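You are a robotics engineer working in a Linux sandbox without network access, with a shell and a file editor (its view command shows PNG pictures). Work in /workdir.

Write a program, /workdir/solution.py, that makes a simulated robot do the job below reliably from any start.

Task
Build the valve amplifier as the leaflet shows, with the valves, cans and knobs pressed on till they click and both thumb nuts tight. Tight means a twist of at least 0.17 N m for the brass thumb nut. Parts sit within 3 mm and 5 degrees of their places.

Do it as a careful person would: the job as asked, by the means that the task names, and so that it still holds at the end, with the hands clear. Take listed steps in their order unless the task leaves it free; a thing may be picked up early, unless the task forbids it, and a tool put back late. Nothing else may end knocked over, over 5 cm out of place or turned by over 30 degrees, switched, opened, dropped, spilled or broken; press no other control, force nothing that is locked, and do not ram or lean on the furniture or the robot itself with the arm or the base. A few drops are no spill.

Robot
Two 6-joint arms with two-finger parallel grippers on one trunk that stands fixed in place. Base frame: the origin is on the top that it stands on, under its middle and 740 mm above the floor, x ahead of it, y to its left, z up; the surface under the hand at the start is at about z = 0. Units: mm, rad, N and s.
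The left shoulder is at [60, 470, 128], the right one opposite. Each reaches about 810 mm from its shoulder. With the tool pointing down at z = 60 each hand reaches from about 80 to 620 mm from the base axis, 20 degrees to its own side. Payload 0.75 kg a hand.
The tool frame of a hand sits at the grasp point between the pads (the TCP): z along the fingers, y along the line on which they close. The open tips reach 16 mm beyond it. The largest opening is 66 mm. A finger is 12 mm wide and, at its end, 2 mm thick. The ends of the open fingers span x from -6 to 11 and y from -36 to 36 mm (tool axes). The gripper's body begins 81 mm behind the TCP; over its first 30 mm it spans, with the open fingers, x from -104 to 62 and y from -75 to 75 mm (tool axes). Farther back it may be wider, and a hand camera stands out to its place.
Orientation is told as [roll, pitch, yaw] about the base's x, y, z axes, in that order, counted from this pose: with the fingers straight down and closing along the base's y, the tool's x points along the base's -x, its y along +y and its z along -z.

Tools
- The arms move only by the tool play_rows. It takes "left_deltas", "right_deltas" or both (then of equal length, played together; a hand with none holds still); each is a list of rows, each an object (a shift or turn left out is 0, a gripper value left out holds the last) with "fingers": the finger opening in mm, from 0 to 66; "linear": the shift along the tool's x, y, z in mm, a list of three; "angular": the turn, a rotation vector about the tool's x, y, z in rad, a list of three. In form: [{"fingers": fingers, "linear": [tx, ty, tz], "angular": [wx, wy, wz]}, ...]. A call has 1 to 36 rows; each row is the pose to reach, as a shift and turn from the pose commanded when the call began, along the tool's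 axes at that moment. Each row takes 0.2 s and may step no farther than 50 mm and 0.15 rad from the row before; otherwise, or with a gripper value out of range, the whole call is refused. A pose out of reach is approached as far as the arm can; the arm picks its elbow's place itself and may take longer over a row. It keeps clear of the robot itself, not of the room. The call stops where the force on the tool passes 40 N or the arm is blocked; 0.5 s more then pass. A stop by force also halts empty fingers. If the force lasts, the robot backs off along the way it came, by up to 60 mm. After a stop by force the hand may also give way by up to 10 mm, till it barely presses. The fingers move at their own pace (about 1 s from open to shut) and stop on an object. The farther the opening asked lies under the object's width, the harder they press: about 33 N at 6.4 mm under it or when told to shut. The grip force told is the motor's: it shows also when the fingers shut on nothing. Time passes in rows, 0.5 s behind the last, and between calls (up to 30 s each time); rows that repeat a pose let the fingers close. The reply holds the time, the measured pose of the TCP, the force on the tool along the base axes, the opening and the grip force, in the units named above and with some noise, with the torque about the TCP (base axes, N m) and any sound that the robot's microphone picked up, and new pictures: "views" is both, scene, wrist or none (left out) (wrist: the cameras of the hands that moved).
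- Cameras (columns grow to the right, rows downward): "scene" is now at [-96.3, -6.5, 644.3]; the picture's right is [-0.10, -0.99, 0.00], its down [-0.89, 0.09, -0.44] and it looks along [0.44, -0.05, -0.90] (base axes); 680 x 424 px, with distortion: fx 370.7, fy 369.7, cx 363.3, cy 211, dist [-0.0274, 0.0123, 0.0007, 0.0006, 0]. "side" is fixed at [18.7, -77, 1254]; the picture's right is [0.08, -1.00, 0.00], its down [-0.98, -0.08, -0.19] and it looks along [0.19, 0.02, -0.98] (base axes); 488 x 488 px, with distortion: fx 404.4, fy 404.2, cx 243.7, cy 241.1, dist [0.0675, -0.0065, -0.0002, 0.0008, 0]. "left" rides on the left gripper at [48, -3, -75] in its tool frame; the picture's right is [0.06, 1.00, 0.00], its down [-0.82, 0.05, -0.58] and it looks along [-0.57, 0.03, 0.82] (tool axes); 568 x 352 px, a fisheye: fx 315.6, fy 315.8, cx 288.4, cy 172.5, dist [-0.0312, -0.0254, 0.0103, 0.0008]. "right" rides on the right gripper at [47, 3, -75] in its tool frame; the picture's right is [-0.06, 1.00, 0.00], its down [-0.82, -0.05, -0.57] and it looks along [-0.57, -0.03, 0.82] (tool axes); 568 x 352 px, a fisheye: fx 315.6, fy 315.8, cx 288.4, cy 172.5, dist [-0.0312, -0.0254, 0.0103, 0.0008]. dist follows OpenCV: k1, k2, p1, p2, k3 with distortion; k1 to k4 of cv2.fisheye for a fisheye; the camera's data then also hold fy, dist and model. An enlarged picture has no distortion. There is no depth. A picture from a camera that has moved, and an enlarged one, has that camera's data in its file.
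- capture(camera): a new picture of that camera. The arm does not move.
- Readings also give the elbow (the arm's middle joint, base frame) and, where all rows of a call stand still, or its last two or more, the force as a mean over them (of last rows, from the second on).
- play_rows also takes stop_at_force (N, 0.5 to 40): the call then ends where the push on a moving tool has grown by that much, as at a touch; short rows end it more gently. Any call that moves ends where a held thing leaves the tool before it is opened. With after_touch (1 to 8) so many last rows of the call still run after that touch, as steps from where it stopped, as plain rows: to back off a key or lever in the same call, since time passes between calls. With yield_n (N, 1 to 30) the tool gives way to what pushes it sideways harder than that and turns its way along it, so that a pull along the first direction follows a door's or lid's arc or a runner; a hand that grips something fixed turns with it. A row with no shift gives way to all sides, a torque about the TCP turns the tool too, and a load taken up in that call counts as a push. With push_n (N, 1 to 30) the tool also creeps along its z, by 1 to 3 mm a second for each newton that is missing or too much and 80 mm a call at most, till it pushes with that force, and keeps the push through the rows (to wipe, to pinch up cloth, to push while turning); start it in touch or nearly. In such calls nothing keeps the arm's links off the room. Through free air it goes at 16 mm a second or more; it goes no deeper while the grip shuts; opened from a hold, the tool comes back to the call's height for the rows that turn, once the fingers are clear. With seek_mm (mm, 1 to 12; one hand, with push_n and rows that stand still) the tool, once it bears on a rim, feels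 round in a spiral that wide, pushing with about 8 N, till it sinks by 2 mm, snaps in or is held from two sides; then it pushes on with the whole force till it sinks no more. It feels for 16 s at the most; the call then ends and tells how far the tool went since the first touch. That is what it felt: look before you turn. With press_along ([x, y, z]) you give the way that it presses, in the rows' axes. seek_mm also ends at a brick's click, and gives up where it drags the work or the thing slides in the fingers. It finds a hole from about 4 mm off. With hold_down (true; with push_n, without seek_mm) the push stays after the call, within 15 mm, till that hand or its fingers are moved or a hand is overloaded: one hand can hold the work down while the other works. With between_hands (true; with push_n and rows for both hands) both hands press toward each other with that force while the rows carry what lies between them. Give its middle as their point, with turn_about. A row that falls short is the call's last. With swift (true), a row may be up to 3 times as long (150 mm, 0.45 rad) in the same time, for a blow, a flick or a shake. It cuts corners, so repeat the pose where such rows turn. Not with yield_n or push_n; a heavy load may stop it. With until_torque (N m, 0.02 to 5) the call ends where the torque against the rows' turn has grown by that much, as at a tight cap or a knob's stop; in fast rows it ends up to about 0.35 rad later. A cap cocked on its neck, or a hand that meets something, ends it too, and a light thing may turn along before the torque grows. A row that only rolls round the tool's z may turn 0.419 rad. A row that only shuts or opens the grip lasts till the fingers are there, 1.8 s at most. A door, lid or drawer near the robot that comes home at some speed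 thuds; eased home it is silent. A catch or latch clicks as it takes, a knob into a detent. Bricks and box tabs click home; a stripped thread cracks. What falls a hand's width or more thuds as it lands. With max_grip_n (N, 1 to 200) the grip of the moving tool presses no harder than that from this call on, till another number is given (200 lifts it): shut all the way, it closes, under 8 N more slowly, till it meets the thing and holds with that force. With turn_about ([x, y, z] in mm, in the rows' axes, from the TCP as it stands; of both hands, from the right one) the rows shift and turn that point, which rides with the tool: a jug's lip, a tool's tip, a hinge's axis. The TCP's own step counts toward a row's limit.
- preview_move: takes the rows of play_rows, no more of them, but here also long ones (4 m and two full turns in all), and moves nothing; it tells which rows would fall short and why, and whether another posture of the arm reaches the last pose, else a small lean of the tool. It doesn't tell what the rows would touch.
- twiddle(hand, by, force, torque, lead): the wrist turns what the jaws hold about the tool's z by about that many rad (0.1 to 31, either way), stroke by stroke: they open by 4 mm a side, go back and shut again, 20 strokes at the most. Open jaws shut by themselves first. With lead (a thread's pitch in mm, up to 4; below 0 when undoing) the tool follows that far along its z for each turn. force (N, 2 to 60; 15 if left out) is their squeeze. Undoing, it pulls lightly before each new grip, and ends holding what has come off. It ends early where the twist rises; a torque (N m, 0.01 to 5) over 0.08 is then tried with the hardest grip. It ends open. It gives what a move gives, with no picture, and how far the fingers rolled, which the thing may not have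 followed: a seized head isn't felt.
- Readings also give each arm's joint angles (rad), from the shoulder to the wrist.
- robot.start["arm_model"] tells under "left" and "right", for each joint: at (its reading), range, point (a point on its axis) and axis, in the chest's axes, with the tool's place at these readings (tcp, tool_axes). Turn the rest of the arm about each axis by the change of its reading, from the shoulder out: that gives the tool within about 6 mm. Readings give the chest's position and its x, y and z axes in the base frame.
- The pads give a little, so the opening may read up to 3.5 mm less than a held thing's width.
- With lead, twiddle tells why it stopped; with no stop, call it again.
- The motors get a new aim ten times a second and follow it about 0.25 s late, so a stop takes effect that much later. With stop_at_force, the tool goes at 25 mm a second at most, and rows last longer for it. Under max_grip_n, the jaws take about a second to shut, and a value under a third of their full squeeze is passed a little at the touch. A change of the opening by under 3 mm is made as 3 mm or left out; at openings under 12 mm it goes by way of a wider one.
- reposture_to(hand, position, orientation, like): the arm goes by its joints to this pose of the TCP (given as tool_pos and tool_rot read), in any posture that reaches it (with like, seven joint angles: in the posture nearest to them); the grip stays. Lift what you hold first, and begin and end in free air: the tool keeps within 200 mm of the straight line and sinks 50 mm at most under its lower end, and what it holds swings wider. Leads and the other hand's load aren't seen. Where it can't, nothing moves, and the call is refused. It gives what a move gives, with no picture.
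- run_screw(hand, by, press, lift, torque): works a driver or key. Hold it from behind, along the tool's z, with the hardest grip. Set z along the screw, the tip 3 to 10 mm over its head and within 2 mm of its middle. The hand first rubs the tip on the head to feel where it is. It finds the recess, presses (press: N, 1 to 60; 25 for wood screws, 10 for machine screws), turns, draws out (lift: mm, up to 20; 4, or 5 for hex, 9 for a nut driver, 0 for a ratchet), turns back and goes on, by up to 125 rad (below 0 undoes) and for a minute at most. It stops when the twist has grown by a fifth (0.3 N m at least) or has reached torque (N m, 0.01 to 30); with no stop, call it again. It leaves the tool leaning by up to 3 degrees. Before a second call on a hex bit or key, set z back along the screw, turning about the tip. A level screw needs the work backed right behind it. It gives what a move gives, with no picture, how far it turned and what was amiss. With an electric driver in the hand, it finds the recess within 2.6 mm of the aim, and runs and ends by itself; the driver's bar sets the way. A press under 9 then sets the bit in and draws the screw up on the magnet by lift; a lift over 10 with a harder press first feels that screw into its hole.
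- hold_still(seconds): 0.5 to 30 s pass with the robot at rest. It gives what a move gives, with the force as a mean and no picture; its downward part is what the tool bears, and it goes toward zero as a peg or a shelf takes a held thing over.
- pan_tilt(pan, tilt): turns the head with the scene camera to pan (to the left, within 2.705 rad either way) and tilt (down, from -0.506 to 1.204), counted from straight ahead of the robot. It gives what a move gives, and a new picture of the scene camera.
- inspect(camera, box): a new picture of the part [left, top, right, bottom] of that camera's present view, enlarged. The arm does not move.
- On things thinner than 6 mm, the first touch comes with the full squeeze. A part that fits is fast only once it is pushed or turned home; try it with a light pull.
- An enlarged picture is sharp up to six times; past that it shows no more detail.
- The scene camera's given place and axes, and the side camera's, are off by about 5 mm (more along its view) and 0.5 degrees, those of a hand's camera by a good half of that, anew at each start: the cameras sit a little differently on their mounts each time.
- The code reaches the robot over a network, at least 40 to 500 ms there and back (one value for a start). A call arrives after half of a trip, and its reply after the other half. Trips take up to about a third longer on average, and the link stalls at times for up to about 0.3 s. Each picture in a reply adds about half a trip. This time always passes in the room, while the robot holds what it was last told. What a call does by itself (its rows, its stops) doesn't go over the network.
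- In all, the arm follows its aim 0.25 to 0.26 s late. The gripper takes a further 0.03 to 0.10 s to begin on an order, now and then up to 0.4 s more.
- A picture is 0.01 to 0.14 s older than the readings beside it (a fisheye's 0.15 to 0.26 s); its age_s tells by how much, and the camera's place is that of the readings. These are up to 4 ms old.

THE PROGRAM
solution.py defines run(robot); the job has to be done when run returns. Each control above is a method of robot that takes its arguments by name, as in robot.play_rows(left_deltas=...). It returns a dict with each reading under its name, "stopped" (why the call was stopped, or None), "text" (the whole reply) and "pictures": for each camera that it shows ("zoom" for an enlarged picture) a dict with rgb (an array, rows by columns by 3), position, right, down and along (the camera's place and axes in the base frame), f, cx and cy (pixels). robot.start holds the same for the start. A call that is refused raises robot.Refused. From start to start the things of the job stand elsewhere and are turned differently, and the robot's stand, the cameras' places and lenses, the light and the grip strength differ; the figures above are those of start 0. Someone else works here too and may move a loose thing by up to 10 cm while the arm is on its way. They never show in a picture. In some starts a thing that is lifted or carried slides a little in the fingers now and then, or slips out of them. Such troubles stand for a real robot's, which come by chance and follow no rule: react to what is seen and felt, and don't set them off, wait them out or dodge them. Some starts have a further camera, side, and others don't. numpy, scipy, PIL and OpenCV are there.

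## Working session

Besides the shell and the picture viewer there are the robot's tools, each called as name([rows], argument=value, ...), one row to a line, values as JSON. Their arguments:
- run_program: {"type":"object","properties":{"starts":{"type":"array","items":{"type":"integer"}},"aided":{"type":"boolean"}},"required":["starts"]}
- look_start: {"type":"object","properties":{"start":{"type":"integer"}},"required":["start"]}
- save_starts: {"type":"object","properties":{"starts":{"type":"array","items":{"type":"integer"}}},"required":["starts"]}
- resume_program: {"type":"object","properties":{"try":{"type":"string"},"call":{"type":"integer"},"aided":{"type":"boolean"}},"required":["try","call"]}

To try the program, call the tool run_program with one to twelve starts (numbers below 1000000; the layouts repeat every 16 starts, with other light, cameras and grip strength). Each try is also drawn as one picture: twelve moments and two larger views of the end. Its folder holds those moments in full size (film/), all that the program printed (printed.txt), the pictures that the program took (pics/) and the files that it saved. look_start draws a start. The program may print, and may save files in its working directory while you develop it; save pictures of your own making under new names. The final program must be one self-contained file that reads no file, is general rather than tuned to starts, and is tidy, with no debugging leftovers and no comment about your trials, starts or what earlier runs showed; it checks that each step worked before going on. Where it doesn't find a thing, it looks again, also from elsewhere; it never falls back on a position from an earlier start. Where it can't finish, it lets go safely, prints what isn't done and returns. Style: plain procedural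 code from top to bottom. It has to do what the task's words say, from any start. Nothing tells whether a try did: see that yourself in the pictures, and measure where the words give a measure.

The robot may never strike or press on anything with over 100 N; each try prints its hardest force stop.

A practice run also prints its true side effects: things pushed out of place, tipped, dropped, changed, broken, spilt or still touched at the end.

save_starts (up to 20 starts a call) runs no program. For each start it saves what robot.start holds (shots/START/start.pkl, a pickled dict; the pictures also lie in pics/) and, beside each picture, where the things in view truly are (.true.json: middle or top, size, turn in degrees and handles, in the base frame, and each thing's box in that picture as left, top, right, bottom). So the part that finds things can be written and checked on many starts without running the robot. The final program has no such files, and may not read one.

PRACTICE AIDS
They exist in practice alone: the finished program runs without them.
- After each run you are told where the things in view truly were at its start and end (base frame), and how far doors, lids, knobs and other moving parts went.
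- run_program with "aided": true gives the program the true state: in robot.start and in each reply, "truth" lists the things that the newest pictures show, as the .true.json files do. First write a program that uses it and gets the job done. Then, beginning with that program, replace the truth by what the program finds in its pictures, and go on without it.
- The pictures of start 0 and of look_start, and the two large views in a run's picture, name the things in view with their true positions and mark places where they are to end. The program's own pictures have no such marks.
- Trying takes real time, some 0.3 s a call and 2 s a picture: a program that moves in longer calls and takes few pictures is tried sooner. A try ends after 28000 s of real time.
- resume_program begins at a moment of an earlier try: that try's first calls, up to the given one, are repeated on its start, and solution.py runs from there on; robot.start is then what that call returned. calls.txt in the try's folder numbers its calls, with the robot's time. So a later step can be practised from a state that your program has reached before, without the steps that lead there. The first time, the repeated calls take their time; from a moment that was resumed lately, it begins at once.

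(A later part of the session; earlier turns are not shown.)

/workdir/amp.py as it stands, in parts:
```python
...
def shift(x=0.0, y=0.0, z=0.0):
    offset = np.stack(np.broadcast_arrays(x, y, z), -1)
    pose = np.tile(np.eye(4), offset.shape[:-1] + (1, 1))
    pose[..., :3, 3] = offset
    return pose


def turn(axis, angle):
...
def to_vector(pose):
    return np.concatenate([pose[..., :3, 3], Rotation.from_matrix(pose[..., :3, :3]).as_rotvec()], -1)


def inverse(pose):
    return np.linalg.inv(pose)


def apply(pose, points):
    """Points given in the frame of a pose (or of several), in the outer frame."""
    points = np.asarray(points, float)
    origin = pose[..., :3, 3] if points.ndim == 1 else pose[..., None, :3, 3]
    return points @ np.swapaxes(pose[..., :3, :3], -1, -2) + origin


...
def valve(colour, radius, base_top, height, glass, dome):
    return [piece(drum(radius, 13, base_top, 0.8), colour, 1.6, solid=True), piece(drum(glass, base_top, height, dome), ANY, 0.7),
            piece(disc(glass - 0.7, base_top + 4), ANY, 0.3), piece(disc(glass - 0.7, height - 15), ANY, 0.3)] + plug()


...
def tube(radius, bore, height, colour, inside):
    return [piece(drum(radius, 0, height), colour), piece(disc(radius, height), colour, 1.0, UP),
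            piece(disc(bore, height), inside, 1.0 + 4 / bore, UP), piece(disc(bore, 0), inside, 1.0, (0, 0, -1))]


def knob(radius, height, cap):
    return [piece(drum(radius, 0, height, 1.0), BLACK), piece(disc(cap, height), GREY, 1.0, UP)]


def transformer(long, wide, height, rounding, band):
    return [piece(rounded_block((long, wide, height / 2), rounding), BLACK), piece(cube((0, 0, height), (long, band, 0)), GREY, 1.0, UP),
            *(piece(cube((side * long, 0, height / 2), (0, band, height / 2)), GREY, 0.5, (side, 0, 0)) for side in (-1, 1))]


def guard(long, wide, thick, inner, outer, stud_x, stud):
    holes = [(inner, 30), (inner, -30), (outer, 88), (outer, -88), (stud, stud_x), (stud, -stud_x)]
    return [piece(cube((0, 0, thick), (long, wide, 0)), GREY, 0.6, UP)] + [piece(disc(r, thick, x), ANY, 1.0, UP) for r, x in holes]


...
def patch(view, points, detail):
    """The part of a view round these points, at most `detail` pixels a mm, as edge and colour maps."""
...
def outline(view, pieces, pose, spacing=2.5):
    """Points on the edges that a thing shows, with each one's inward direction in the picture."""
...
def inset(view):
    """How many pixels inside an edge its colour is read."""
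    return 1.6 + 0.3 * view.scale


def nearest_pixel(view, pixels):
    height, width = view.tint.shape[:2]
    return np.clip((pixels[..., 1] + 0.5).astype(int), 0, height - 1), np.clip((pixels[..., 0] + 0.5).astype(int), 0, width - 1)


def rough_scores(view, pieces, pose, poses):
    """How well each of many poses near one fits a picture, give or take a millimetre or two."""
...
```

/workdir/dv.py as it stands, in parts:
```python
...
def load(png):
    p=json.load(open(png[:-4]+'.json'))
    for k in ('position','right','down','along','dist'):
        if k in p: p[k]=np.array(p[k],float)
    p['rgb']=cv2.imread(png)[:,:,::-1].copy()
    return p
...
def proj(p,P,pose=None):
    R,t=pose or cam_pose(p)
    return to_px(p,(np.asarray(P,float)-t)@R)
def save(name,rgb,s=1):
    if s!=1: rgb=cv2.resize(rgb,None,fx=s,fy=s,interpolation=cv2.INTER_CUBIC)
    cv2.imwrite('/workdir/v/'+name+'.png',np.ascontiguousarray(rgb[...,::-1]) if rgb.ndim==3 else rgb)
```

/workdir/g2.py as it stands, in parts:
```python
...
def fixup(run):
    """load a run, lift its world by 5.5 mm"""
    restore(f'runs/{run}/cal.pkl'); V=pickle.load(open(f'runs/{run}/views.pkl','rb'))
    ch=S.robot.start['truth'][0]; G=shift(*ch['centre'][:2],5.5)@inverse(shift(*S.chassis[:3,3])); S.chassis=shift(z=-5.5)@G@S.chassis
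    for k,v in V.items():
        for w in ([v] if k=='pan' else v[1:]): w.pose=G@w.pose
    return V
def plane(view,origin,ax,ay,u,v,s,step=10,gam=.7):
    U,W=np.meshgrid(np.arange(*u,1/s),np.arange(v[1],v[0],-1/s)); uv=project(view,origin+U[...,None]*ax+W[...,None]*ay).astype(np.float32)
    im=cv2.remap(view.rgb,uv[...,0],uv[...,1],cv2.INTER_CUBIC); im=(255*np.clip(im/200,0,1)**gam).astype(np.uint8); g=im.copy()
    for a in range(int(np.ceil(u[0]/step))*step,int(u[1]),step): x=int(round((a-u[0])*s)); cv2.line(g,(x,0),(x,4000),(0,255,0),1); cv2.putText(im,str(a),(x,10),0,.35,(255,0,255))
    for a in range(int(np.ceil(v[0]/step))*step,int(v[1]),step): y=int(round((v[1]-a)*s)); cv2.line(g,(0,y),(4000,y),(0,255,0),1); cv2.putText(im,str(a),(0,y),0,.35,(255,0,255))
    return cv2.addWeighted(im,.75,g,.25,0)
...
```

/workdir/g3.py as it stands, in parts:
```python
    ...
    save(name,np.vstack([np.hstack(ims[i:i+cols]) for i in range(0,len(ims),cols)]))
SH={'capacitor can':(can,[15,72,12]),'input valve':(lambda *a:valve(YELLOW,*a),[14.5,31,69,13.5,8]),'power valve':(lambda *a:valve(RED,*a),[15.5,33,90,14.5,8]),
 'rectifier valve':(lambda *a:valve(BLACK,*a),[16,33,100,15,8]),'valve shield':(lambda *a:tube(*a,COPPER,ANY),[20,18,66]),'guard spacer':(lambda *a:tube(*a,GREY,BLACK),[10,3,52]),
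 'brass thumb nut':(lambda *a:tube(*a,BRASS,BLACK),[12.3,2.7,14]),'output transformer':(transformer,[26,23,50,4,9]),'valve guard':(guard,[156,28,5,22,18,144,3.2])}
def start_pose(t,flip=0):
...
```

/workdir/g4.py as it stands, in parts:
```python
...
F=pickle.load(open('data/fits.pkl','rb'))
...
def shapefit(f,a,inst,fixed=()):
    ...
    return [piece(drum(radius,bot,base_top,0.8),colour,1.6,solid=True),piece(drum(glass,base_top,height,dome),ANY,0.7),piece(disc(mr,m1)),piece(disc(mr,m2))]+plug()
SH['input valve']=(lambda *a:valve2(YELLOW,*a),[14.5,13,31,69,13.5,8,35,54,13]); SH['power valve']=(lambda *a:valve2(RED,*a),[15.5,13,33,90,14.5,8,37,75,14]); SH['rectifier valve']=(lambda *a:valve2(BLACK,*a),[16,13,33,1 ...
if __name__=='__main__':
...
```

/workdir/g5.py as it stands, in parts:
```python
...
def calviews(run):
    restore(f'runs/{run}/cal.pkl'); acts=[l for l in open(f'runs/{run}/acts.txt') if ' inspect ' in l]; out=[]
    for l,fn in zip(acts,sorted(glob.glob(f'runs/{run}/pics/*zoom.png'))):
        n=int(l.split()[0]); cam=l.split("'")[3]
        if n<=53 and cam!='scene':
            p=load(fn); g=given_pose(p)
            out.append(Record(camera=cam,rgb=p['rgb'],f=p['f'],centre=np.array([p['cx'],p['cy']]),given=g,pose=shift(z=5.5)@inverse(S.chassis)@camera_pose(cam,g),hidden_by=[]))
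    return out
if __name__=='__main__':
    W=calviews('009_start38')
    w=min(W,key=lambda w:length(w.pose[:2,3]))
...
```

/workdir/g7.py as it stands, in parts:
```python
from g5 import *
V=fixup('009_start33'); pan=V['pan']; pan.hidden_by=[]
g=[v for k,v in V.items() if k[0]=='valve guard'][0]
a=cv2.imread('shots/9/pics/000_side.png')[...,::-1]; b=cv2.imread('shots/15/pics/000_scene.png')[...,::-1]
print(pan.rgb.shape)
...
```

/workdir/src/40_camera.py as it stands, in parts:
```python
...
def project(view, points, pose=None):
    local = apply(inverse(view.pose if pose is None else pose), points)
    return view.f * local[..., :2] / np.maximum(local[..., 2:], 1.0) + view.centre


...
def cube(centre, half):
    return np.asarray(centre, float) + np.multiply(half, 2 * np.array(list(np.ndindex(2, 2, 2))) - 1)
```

View /workdir/v/a.png

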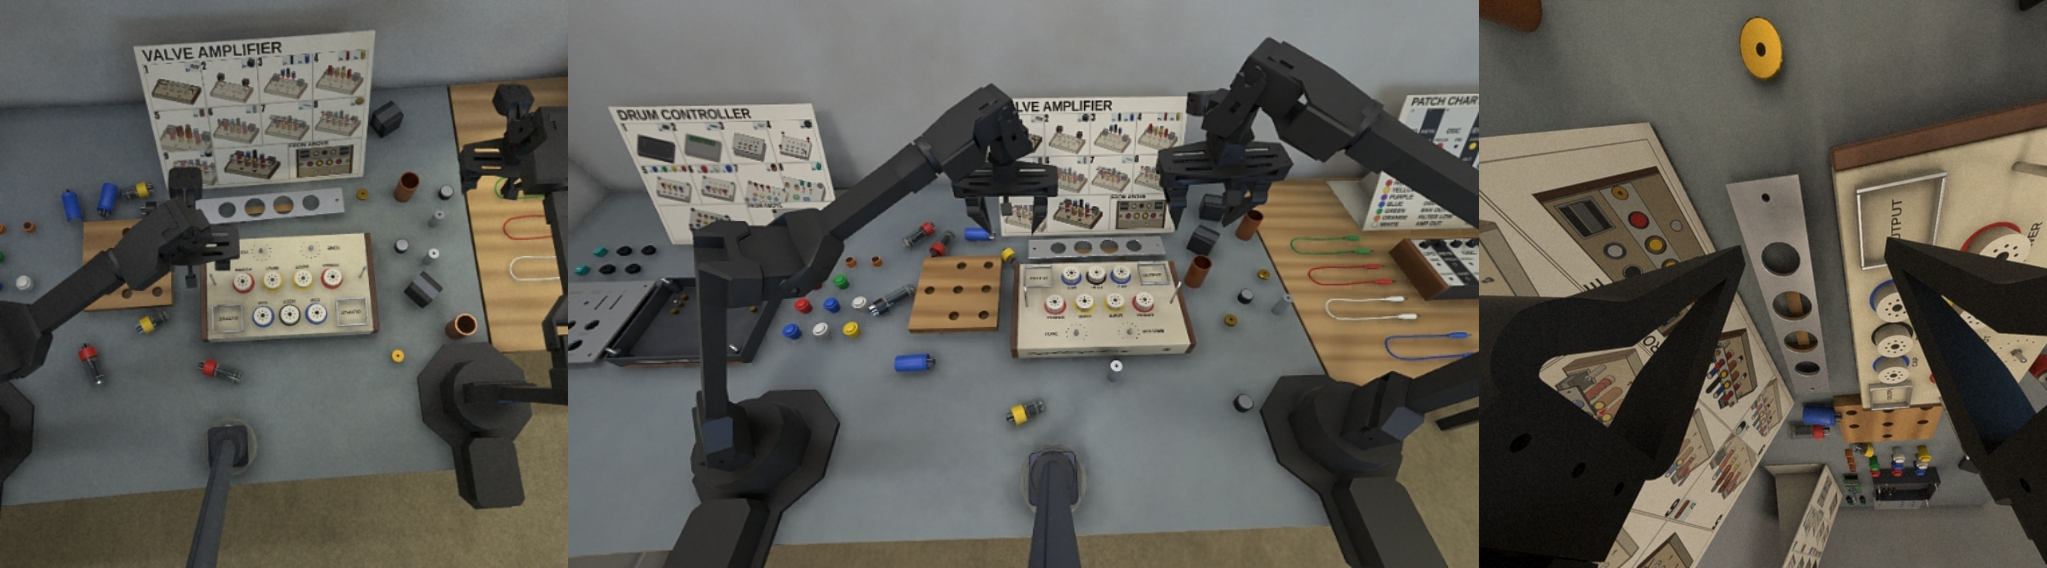

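```bash
cd /workdir && rm -f v/a.png; cat > g8.py <<'E'
from g5 import *
from dv import proj
p=load('shots/9/pics/000_side.png'); uv=np.array([(134,46),(375,31),(166,190),(366,177)])*488/568
def f(x):
    T=shift(x[0],x[1])@turn(Z,x[2])@turn(Y,x[3]); return (proj(p,apply(T,[(0,x[4],x[5]),(0,-x[4],x[5]),(0,x[4],0),(0,-x[4],0)]))-uv).ravel()
r=least_squares(f,[540,-130,0,.5,200,300]); print(r.x,r.fun)
# colours
K={'capacitor can':can(15,71,12),'input valve':valve(YELLOW,14.5,31.5,69,13.6,7.5),'power valve':valve(RED,15.5,31.5,89,14.6,7.5),'rectifier valve':valve(BLACK,16,31.5,99,15.1,7.5),
'valve shield':tube(20,17.7,66,COPPER,BLACK),'guard spacer':tube(10,2.9,52,GREY,BLACK),'brass thumb nut':tube(12,2.8,14,BRASS,BLACK),'output transformer':transformer(26,23,50,4,10),'valve guard':guard(156,28,5,21.4,17.9,143,3)}
Wh={}
for run in('009_start33','009_start38'):
    W=calviews(run); V=fixup(run); pan=V['pan']; pan.pose=inverse(S.chassis)@pan.pose
    for cam in(LEFT,RIGHT,SCENE):
        cs=[]
        for w in W+[pan]:
            if w.camera==cam:
                px=project(w,[(x,y,45) for x in range(-100,101,20) for y in(-85,-45,25)]).astype(int); ok=((px>0)&(px<w.rgb.shape[1::-1])).all(1); cs.append(np.median(w.rgb[px[ok,1],px[ok,0]],0))
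        Wh[run,cam]=np.median(cs,0); print(run,cam,Wh[run,cam],np.array(cs)[:,1])
D={}
for n,inst in F.items():
    for views,T in inst:
        run='009_start33' if views[-1].rgb.shape==(956,1575,3) else '009_start38'; S.white={c:Wh[run,c] for c in(LEFT,RIGHT,SCENE)}
        for w in views:
            v=patch(w,cube(T[:3,3],170 if 'guard'==n[-5:] else 100),3)
            if not v: continue
            for i,pc in enumerate(K[n]):
                if pc.colour==ANY: continue
                try: l=outline(v,[pc],T)
                except ValueError: continue
                if len(l.points)>5: D.setdefault((n,i,pc.colour),[]).append(v.tint[nearest_pixel(v,project(v,apply(T,l.points))+inset(v)*l.inward)])
for k,d in D.items():
    d=np.concatenate(d); q=np.percentile(d,[12,50,88],axis=0); print(k,len(d),q[:,0],q[:,1],q[:,2])
for name,P in(('table',[(x,y,0) for x in range(100,600,30) for y in(-550,40,330)]),('wood',[(x,y,21) for x in range(290,460,10) for y in(110,170)])):
    V=fixup('009_start33'); S.white={c:Wh['009_start33',c] for c in(LEFT,RIGHT,SCENE)}; V['pan'].hidden_by=[]; v=patch(V['pan'],np.array(P),3); print(name,np.percentile(v.tint[nearest_pixel(v,project(v,P))],[12,50,88],axis=0).T.ravel())
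E
python3 g8.py
```

```text
[537.37 -88.53   0.01   0.61 215.3  292.12] [ 0.31  0.02  0.31 -0.06 -0.36  0.3  -0.4  -0.25]
009_start33 left [177. 147. 113.] [154. 147. 145. 150. 146. 143. 147. 166. 156.]
009_start33 right [176. 159. 123.] [150. 169. 153. 151. 169. 166. 142. 159. 171.]
009_start33 scene [177. 161. 130.] [161.]
009_start38 left [153. 145. 123.] [134. 143. 149. 144. 134. 153. 150. 163. 145.]
009_start38 right [143. 133. 110.] [136. 131. 136. 133. 129. 144. 134. 131. 129.]
009_start38 scene [180. 166. 139.] [166.]
('valve guard', 0, 7) 2313 [-0.06 -0.04 -0.02] [0.09 0.14 0.17] [-1.54 -0.21  0.07]
('output transformer', 0, 4) 1272 [-0.09 -0.05  0.01] [0.03 0.11 0.18] [-1.92 -1.32 -0.92]
('output transformer', 1, 7) 821 [-0.09 -0.08 -0.05] [0.16 0.18 0.2 ] [-0.86 -0.66 -0.44]
('output transformer', 2, 7) 403 [-0.12 -0.08 -0.03] [0.08 0.16 0.21] [-1.78 -1.25 -0.98]
('output transformer', 3, 7) 175 [-0.17 -0.13 -0.09] [0.15 0.25 0.29] [-1.63 -1.08 -0.89]
('valve shield', 0, 5) 1109 [0.11 0.27 0.45] [-0.34 -0.15  0.03] [-1.37 -0.94 -0.51]
('valve shield', 1, 5) 654 [0.37 0.44 0.47] [-0.35 -0.31 -0.22] [-1.06 -0.73 -0.21]
('valve shield', 2, 4) 589 [0.31 0.7  0.95] [-0.41 -0.26 -0.09] [-2.58 -2.29 -1.29]
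('guard spacer', 0, 7) 850 [-0.13 -0.09 -0.04] [0.12 0.15 0.2 ] [-0.74 -0.6  -0.  ]
('guard spacer', 1, 7) 432 [-0.07 -0.05 -0.03] [0.13 0.15 0.16] [-0.29 -0.07  0.23]
('guard spacer', 2, 4) 168 [-0.27 -0.1  -0.  ] [0.09 0.2  0.39] [-2.2  -1.86 -1.3 ]
('rectifier valve', 0, 4) 289 [-0.11 -0.06 -0.01] [0.07 0.12 0.16] [-1.87 -1.45 -1.12]
('capacitor can', 0, 3) 986 [-0.5  -0.32 -0.06] [0.19 0.72 0.82] [-1.23 -0.86 -0.62]
('capacitor can', 1, 7) 174 [-0.23 -0.08 -0.05] [0.13 0.17 0.56] [-0.81 -0.23  0.14]
('input valve', 0, 2) 540 [0.01 0.11 0.14] [-1.37 -0.95 -0.03] [-1.29 -0.74 -0.36]
('power valve', 0, 1) 428 [-0.03  0.72  1.04] [0.01 0.07 0.12] [-1.54 -1.02 -0.75]
('brass thumb nut', 0, 6) 196 [-0.08  0.15  0.22] [-0.94 -0.68  0.12] [-1.2  -1.01 -0.74]
('brass thumb nut', 1, 6) 157 [0.17 0.2  0.22] [-0.99 -0.92 -0.79] [-1.06 -0.9  -0.59]
('brass thumb nut', 2, 4) 50 [0.17 0.36 0.59] [-0.83 -0.69 -0.32] [-2.5  -2.12 -1.4 ]
table [-0.1  -0.08 -0.07  0.11  0.13  0.14 -0.77 -0.47 -0.37]
wood [ 0.2   0.22  0.25 -0.33 -0.31 -0.3  -0.61 -0.46 -0.38]
```

```bash
cd /workdir && rm -f v/a.png; cat > g9.py <<'E'
from g5 import *
V=fixup('009_start33'); pan=V['pan']; pan.hidden_by=[]
a=plane(pan,np.array([0,0,0.]),-np.eye(3)[1],np.eye(3)[0],(-560,640),(-80,800),1.25,50,.5)
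save('a',a)
S.white={SCENE:np.array([177,161,130.])}
V2=fixup('009_start38'); p2=V2['pan']; p2.hidden_by=[]
inst=[]
for p,xy in((pan,(312,-495)),(pan,(160,-392)),(p2,(205,-378)),(p2,(222,-420))):
    v=patch(p,cube((*xy,9),70),1.5); T=shift(*xy); g=np.mgrid[-45:45:1,-45:45:1].reshape(2,-1); P=shift(*g)@T; s=rough_scores(v,knob(13.5,18,11.5),T,P); print(s.max(),P[s.argmax()][:3,3]); inst.append(([p],P[s.argmax()]))
a,Ts,r=shapefit(knob,[13.5,18,11.5],[i for i in inst]); print(a,[to_vector(T) for T in Ts])
E
python3 g9.py
```

```text
0.8867977069596112 [ 326. -510.    0.]
0.8961516787608464 [ 177. -396.    0.]
0.8934082060024656 [ 208. -382.    0.]
0.8976736301082676 [ 221. -436.    0.]
[13.72 17.98 12.2 ] [array([ 325.  , -509.38,    0.3 ,    0.05,    0.04,    0.08]), array([ 175.55, -394.1 ,    1.5 ,    0.05,    0.02,   -0.  ]), array([ 207.56, -382.12,   -0.53,    0.04,    0.03,   -0.11]), array([ 221.3 , -436.31,   -0.73,    0.04,    0.03,    0.03])]
```

View /workdir/v/a.png

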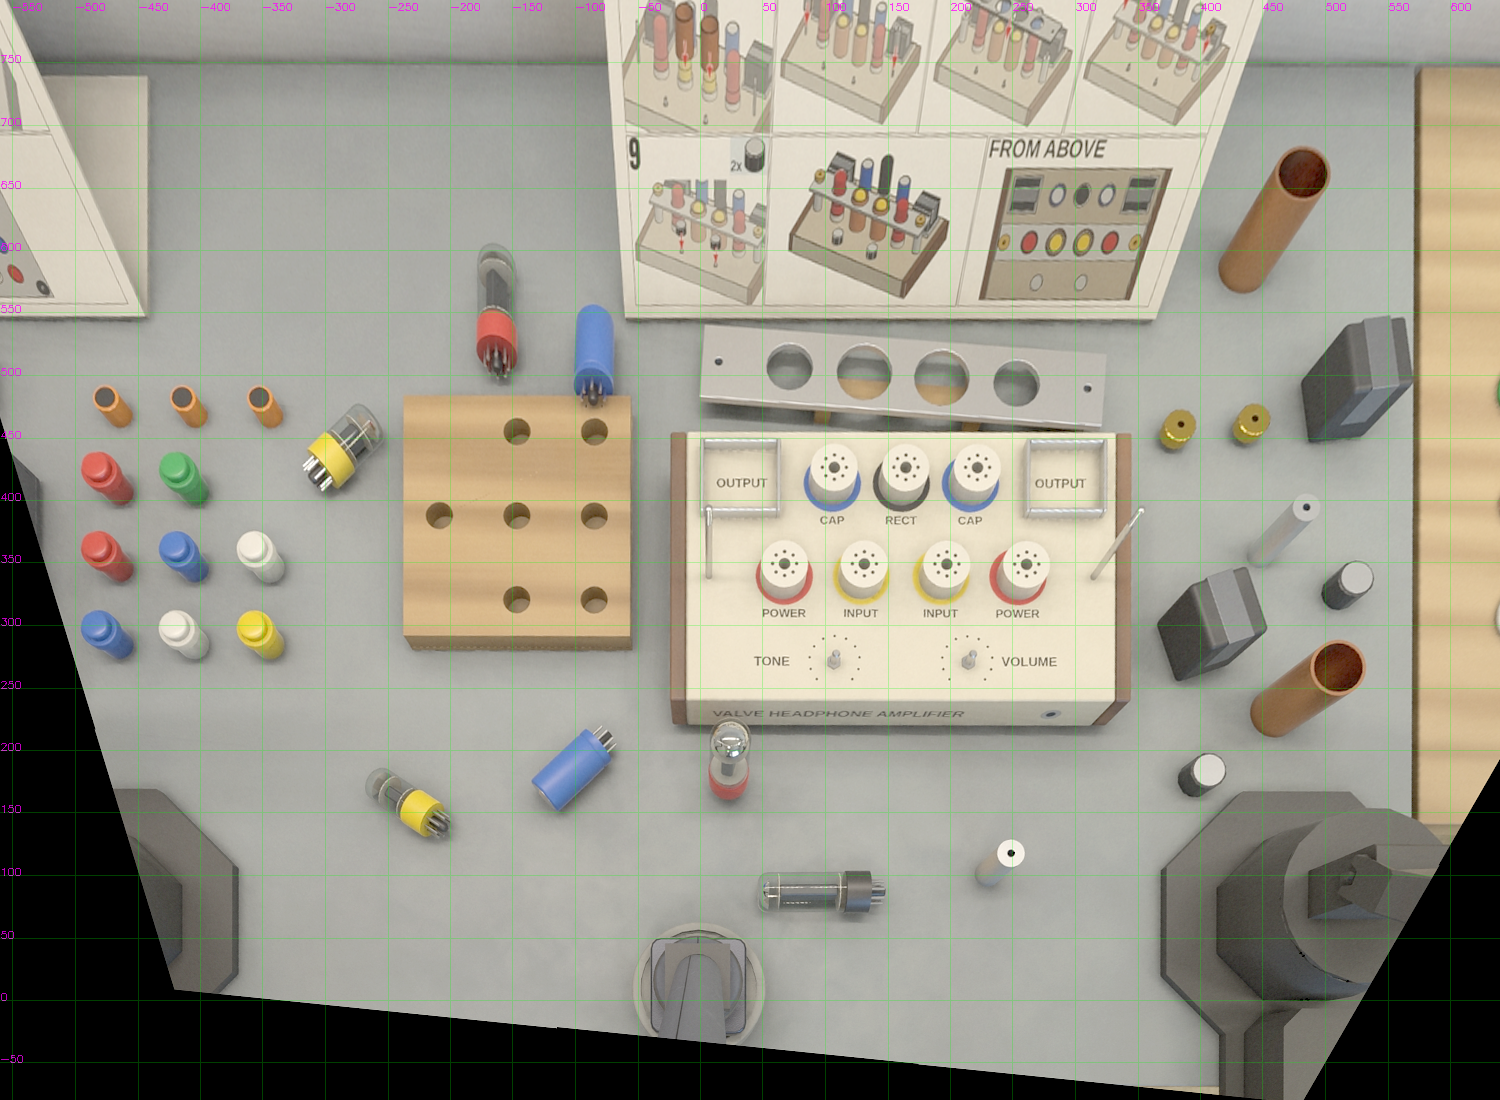

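```bash
cd /workdir && ls && wc -l src/*.py && cat build.py dev.py && cat src/10_head.py src/20_geometry.py src/30_arm.py
```

```text
__pycache__
amp.py
ba.py
build.py
data
dev.py
dv.py
exp.py
g1.py
g2.py
g3.py
g4.py
g5.py
g6.py
g7.py
g8.py
g9.py
mk.py
mont.py
mos.py
old
pics
runs
shots
solution.py
src
start0
v
   24 src/10_head.py
   77 src/20_geometry.py
  145 src/30_arm.py
   91 src/40_camera.py
   58 src/44_shapes.py
  143 src/46_fit.py
  156 src/50_calibrate.py
   24 src/60_tmp.py
  718 total
import glob,sys,re
text=''.join(open(f).read() for f in sorted(glob.glob('/workdir/src/*.py')))
open('/workdir/amp.py','w').write(text)
if 'final' in sys.argv:
    open('/workdir/solution.py','w').write(''.join(l for l in text.splitlines(True) if not l.rstrip().endswith('# dev')).rstrip()+'\n')
"""dev wrapper: logging, state snapshots"""
import sys,pickle,time,copy,numpy as np,cv2,re,traceback
sys.path.insert(0,'/workdir')
import amp
from amp import S
np.set_printoptions(precision=2,suppress=True,linewidth=220)
N=[0]; LOG=[None]; T0=time.time()
def fmt(a): return '%.2f'%a if isinstance(a,(float,np.floating)) else str(a)
def note(*a):
    if LOG[0] is None: print(*map(fmt,a)); return
    LOG[0].write('[%d %.0fs] '%(N[0],S.now['clock'])+' '.join(map(fmt,a))+'\n'); LOG[0].flush()
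amp.note=note
READ=re.compile(r'^(clock|left_|right_|chest|head pan|truth)')
def extra(r): return ' | '.join(l for l in r['text'].split('\n') if not READ.match(l))
class Wrap:
    def __init__(s,robot,start=None): s.r=robot; s.start=start or robot.start; s.Refused=robot.Refused; s.f=open('acts.txt','w'); s.truth=robot.start.get('truth')
    def __getattr__(s,name):
        def call(**k):
            try: r=getattr(s.r,name)(**k)
            except s.r.Refused as e: s.f.write(f'REFUSED {name} {e}\n'); s.f.flush(); raise
            N[0]+=1
            if r.get('truth'): s.truth=r['truth']
            h=k.get('hand') or ('left' if 'left_deltas' in k else 'right')
            kk={a:(len(b) if 'deltas' in a else b) for a,b in k.items() if a not in('position','orientation','like')}
            if h+'_deltas' in k and 'fingers' in k[h+'_deltas'][0]: kk['fingers']=round(k[h+'_deltas'][0]['fingers'],1)
            t=f"{N[0]} {name} {kk}"
            if h+'_tool_pos' in r: t+=f" t={r['clock']} p={r[h+'_tool_pos']} F={r[h+'_contact_force']} w={r[h+'_gripper_width']} g={r[h+'_gripper_force']} stop={r['stopped']} {extra(r)}"
            s.f.write(t+'\n'); s.f.flush()
            return r
        return call
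def begin(robot):
    LOG[0]=open('log.txt','w'); return Wrap(robot)
def strip(r): return {k:v for k,v in r.items() if k!='pictures'}
def snap(name):
    d={k:v for k,v in vars(S).items() if k!='robot'}; d['now']=strip(d['now'])
    pickle.dump((N[0],d,S.robot.start),open(f'{name}.pkl','wb')); note('snapshot',name,N[0])
def restore(path,robot=None):
    N[0],d,start=pickle.load(open(path,'rb')); vars(S).update(d)
    if robot: LOG[0]=open('log.txt','w'); S.robot=Wrap(robot,start)
    else: S.robot=amp.Record(start=start)
def keep(name,obj): pickle.dump(obj,open(name+'.pkl','wb'))
"""Builds the valve amplifier with two soft arms.

The cameras and both arms are first calibrated against the dots on the chassis. Then each part
is found, picked, measured in the hand, put in its place and checked, in the leaflet's order.

Lengths are in mm and angles in rad. A pose is a 4 x 4 matrix. A part's own frame has its origin
in the middle of its lower end and z pointing up along it.
"""
from types import SimpleNamespace as Record

import cv2
import numpy as np
from scipy import ndimage
from scipy.optimize import least_squares
from scipy.spatial.transform import Rotation

# All that the program has found out so far; run() fills it.
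S = Record()


class Trouble(Exception):
    """An attempt that did not work; the text says why."""


# ---------------------------------------------------------------- geometry

X, Y, Z = range(3)


def shift(x=0.0, y=0.0, z=0.0):
    offset = np.stack(np.broadcast_arrays(x, y, z), -1)
    pose = np.tile(np.eye(4), offset.shape[:-1] + (1, 1))
    pose[..., :3, 3] = offset
    return pose


def turn(axis, angle):
    i, j = (axis + 1) % 3, (axis + 2) % 3
    pose = np.tile(np.eye(4), np.shape(angle) + (1, 1))
    pose[..., i, i] = pose[..., j, j] = np.cos(angle)
    pose[..., j, i] = np.sin(angle)
    pose[..., i, j] = -np.sin(angle)
    return pose


def frame(axes, origin):
    pose = np.eye(4)
    pose[:3, :3], pose[:3, 3] = axes, origin
    return pose


def from_vector(v):
    """The pose for a shift (first three numbers) and a rotation vector (last three)."""
    return frame(cv2.Rodrigues(np.array(v[3:], float))[0], v[:3])


def to_vector(pose):
    return np.concatenate([pose[..., :3, 3], Rotation.from_matrix(pose[..., :3, :3]).as_rotvec()], -1)


def inverse(pose):
    return np.linalg.inv(pose)


def apply(pose, points):
    """Points given in the frame of a pose (or of several), in the outer frame."""
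    points = np.asarray(points, float)
    origin = pose[..., :3, 3] if points.ndim == 1 else pose[..., None, :3, 3]
    return points @ np.swapaxes(pose[..., :3, :3], -1, -2) + origin


def length(v):
    return np.linalg.norm(v, axis=-1)


def unit(v):
    return v / np.maximum(length(v), 1e-9)[..., None]


def wrap(angle):
    return (angle + np.pi) % (2 * np.pi) - np.pi


def heading(v):
    return np.arctan2(v[..., 1], v[..., 0])


def circle(radius, z, angles):
    return np.stack(np.broadcast_arrays(radius * np.cos(angles), radius * np.sin(angles), z), -1)


def around(count):
    return np.arange(count) * 2 * np.pi / count


def between(a, b, shares):
    """Poses on the straight way from a to b."""
    step = to_vector(inverse(a) @ b)
    return np.array([a @ from_vector(step * share) for share in shares])


# ---------------------------------------------------------------- the arms

LEFT, RIGHT = "left", "right"
SHOULDER = {LEFT: (60, 470, 128), RIGHT: (60, -470, 128)}
UPPER_ARM, CRANK, FOREARM, WRIST_TO_TCP = 305.94, 0.1974, 300.0, 199.8
LOWEST = np.array([-2.6, -1.5, 0.42, -2.3, 0.3, -2.98])  # clear of the stops and of singular postures
HIGHEST = np.array([2.6, 1.17, 2.95, 2.3, 2.14, 2.98])
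PARKED = np.array([0.0, -0.6, 1.85, 0.0, 1.85, 0.0])
DOWN = turn(Y, np.pi)
# Friction leaves a joint short of its aim, so a fine move comes from this side in every joint.
RUN_UP = np.array([0.012, 0.04, 0.02, 0.016, -0.016, 0.012])
USUAL_LAG = np.array([0.0035, -0.002, 0.001, 0.005, -0.005, 0.004])


def links(hand, q):
    """The frames of the elbow, the wrist and the tool for these joint angles."""
    elbow = shift(*SHOULDER[hand]) @ turn(Z, q[..., 0]) @ turn(Y, q[..., 1] + CRANK) @ shift(z=UPPER_ARM)
    wrist = elbow @ turn(Y, q[..., 2] - CRANK) @ shift(z=FOREARM)
    tool = wrist @ turn(Z, q[..., 3]) @ turn(Y, q[..., 4]) @ turn(Z, q[..., 5]) @ shift(z=WRIST_TO_TCP)
    return elbow, wrist, tool


def solve_joints(hand, pose):
    """Joint angles for a tool pose, elbow up; NaN where it is too far."""
    centre = pose[..., :3, 3] - WRIST_TO_TCP * pose[..., :3, 2] - SHOULDER[hand]
    far = length(centre)
    with np.errstate(invalid="ignore"):
        bend = np.arccos((far ** 2 - UPPER_ARM ** 2 - FOREARM ** 2) / (2 * UPPER_ARM * FOREARM))
    lean = np.arccos(centre[..., 2] / far) - np.arctan2(FOREARM * np.sin(bend), UPPER_ARM + FOREARM * np.cos(bend))
    rest = turn(Y, -lean - bend) @ turn(Z, -heading(centre)) @ pose
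    return np.stack([heading(centre), lean - CRANK, bend + CRANK, np.arctan2(rest[..., 1, 2], rest[..., 0, 2]),
                     np.arccos(np.clip(rest[..., 2, 2], -1, 1)), np.arctan2(rest[..., 2, 1], -rest[..., 2, 0])], -1)


def tool_pose(hand, motors):
    """Where the tool truly is at these motor readings."""
    arm = S.arms[hand]
    return arm.base @ links(hand, motors + arm.offsets)[2]


def motors_for(hand, pose):
    arm = S.arms[hand]
    return wrap(solve_joints(hand, inverse(arm.base) @ pose) - arm.offsets)


def joint_room(motors):
    """How far the nearest joint is from its limit; below zero where the pose is out of reach."""
    return np.nan_to_num(np.minimum(motors - LOWEST, HIGHEST - motors).min(-1), nan=-1.0)


def read_pose(hand):
    axes = Rotation.from_euler("xyz", S.now[hand + "_tool_rot"]).as_matrix()
    return frame(axes @ DOWN[:3, :3], S.now[hand + "_tool_pos"])


def motors_now(hand):
    return solve_joints(hand, read_pose(hand))


def tool_now(hand):
    return tool_pose(hand, motors_now(hand))


def opening(hand):
    return S.now[hand + "_gripper_width"]


def act(name, **arguments):
    """One call to the robot; keeps its readings."""
    try:
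        reply = getattr(S.robot, name)(**arguments)
    except S.robot.Refused as refusal:
        raise Trouble(f"the robot refused a call: {refusal}") from None
    if "left_tool_pos" in reply:
        S.now = reply
    return reply


def play(hand, aims, fingers=None, **options):
    """One call of rows; aims are poses as the motors read them."""
    arm = S.arms[hand]
    rows = [{"linear": v[:3].tolist(), "angular": v[3:].tolist()} for v in to_vector(inverse(arm.aim) @ aims)]
    if fingers is not None:
        rows[0]["fingers"] = float(fingers)
    reply = act("play_rows", **{hand + "_deltas": rows}, **options)
    arm.aim = aims[-1]
    if reply["stopped"] or "push_n" in options:
        arm.aim, arm.aim_known = read_pose(hand), False
    return reply


def follow(hand, waypoints, step=45.0, **options):
    """Go by the joints through these motor angles, about `step` mm a row."""
    path, last = [], solve_joints(hand, S.arms[hand].aim)
    for goal in waypoints:
        fine = links(hand, np.linspace(last, goal, 13))[2]
        moves = to_vector(inverse(fine[:-1]) @ fine[1:])
        count = 12 * max(length(moves[:, :3]).max() / step, length(moves[:, 3:]).max() / 0.14)
        path += list(np.linspace(last, goal, int(count) + 2)[1:])
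        last = goal
    for first in range(0, len(path), 36):
        reply = play(hand, links(hand, np.array(path[first:first + 36]))[2], **options)
        if reply["stopped"]:
            break
    return reply


def reset_aim(hand):
    """After a stop or a push the commanded pose is unknown; in free air, command a known one."""
    arm = S.arms[hand]
    if not arm.aim_known:
        pose = read_pose(hand) @ shift(z=-6)
        angles = Rotation.from_matrix((pose @ DOWN)[:3, :3]).as_euler("xyz")
        act("reposture_to", hand=hand, position=pose[:3, 3].tolist(), orientation=angles.tolist(),
            like=list(S.now[hand + "_joint angles"]))
        arm.aim, arm.aim_known = pose, True


def set_fingers(hand, width, **options):
    return play(hand, S.arms[hand].aim[None], fingers=width, **options)


def slide(hand, start, end, step=12.0, **options):
    """Move the tool's aim as from one true pose to another, in a straight line."""
    count = int(max(length(end[:3, 3] - start[:3, 3]) / step, length(to_vector(inverse(start) @ end)[3:]) / 0.12)) + 1
    motors = motors_for(hand, between(start, end, np.linspace(0, 1, count + 1)))
    if np.isnan(motors).any():
        raise Trouble("a straight move is out of reach")
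    return follow(hand, solve_joints(hand, S.arms[hand].aim) + motors[1:] - motors[0], 48.0, **options)


def settle(hand, pose, within=0.7):
    """Bring the tool exactly to a pose in free air, learning how far each joint lags."""
    arm, goal = S.arms[hand], motors_for(hand, pose)
    if joint_room(goal) < -0.05:
        raise Trouble("the place is out of reach")
    for _ in range(4):
        aim = goal + arm.lag
        if follow(hand, [aim - RUN_UP, aim - RUN_UP, aim - 0.4 * RUN_UP, aim - 0.1 * RUN_UP, aim, aim])["stopped"]:
            raise Trouble("the hand met something on its way")
        arm.lag = np.clip(arm.lag + 0.8 * (goal - motors_now(hand)), USUAL_LAG - 0.02, USUAL_LAG + 0.02)
        if length(tool_now(hand)[:3, 3] - pose[:3, 3]) < within:
            break
```

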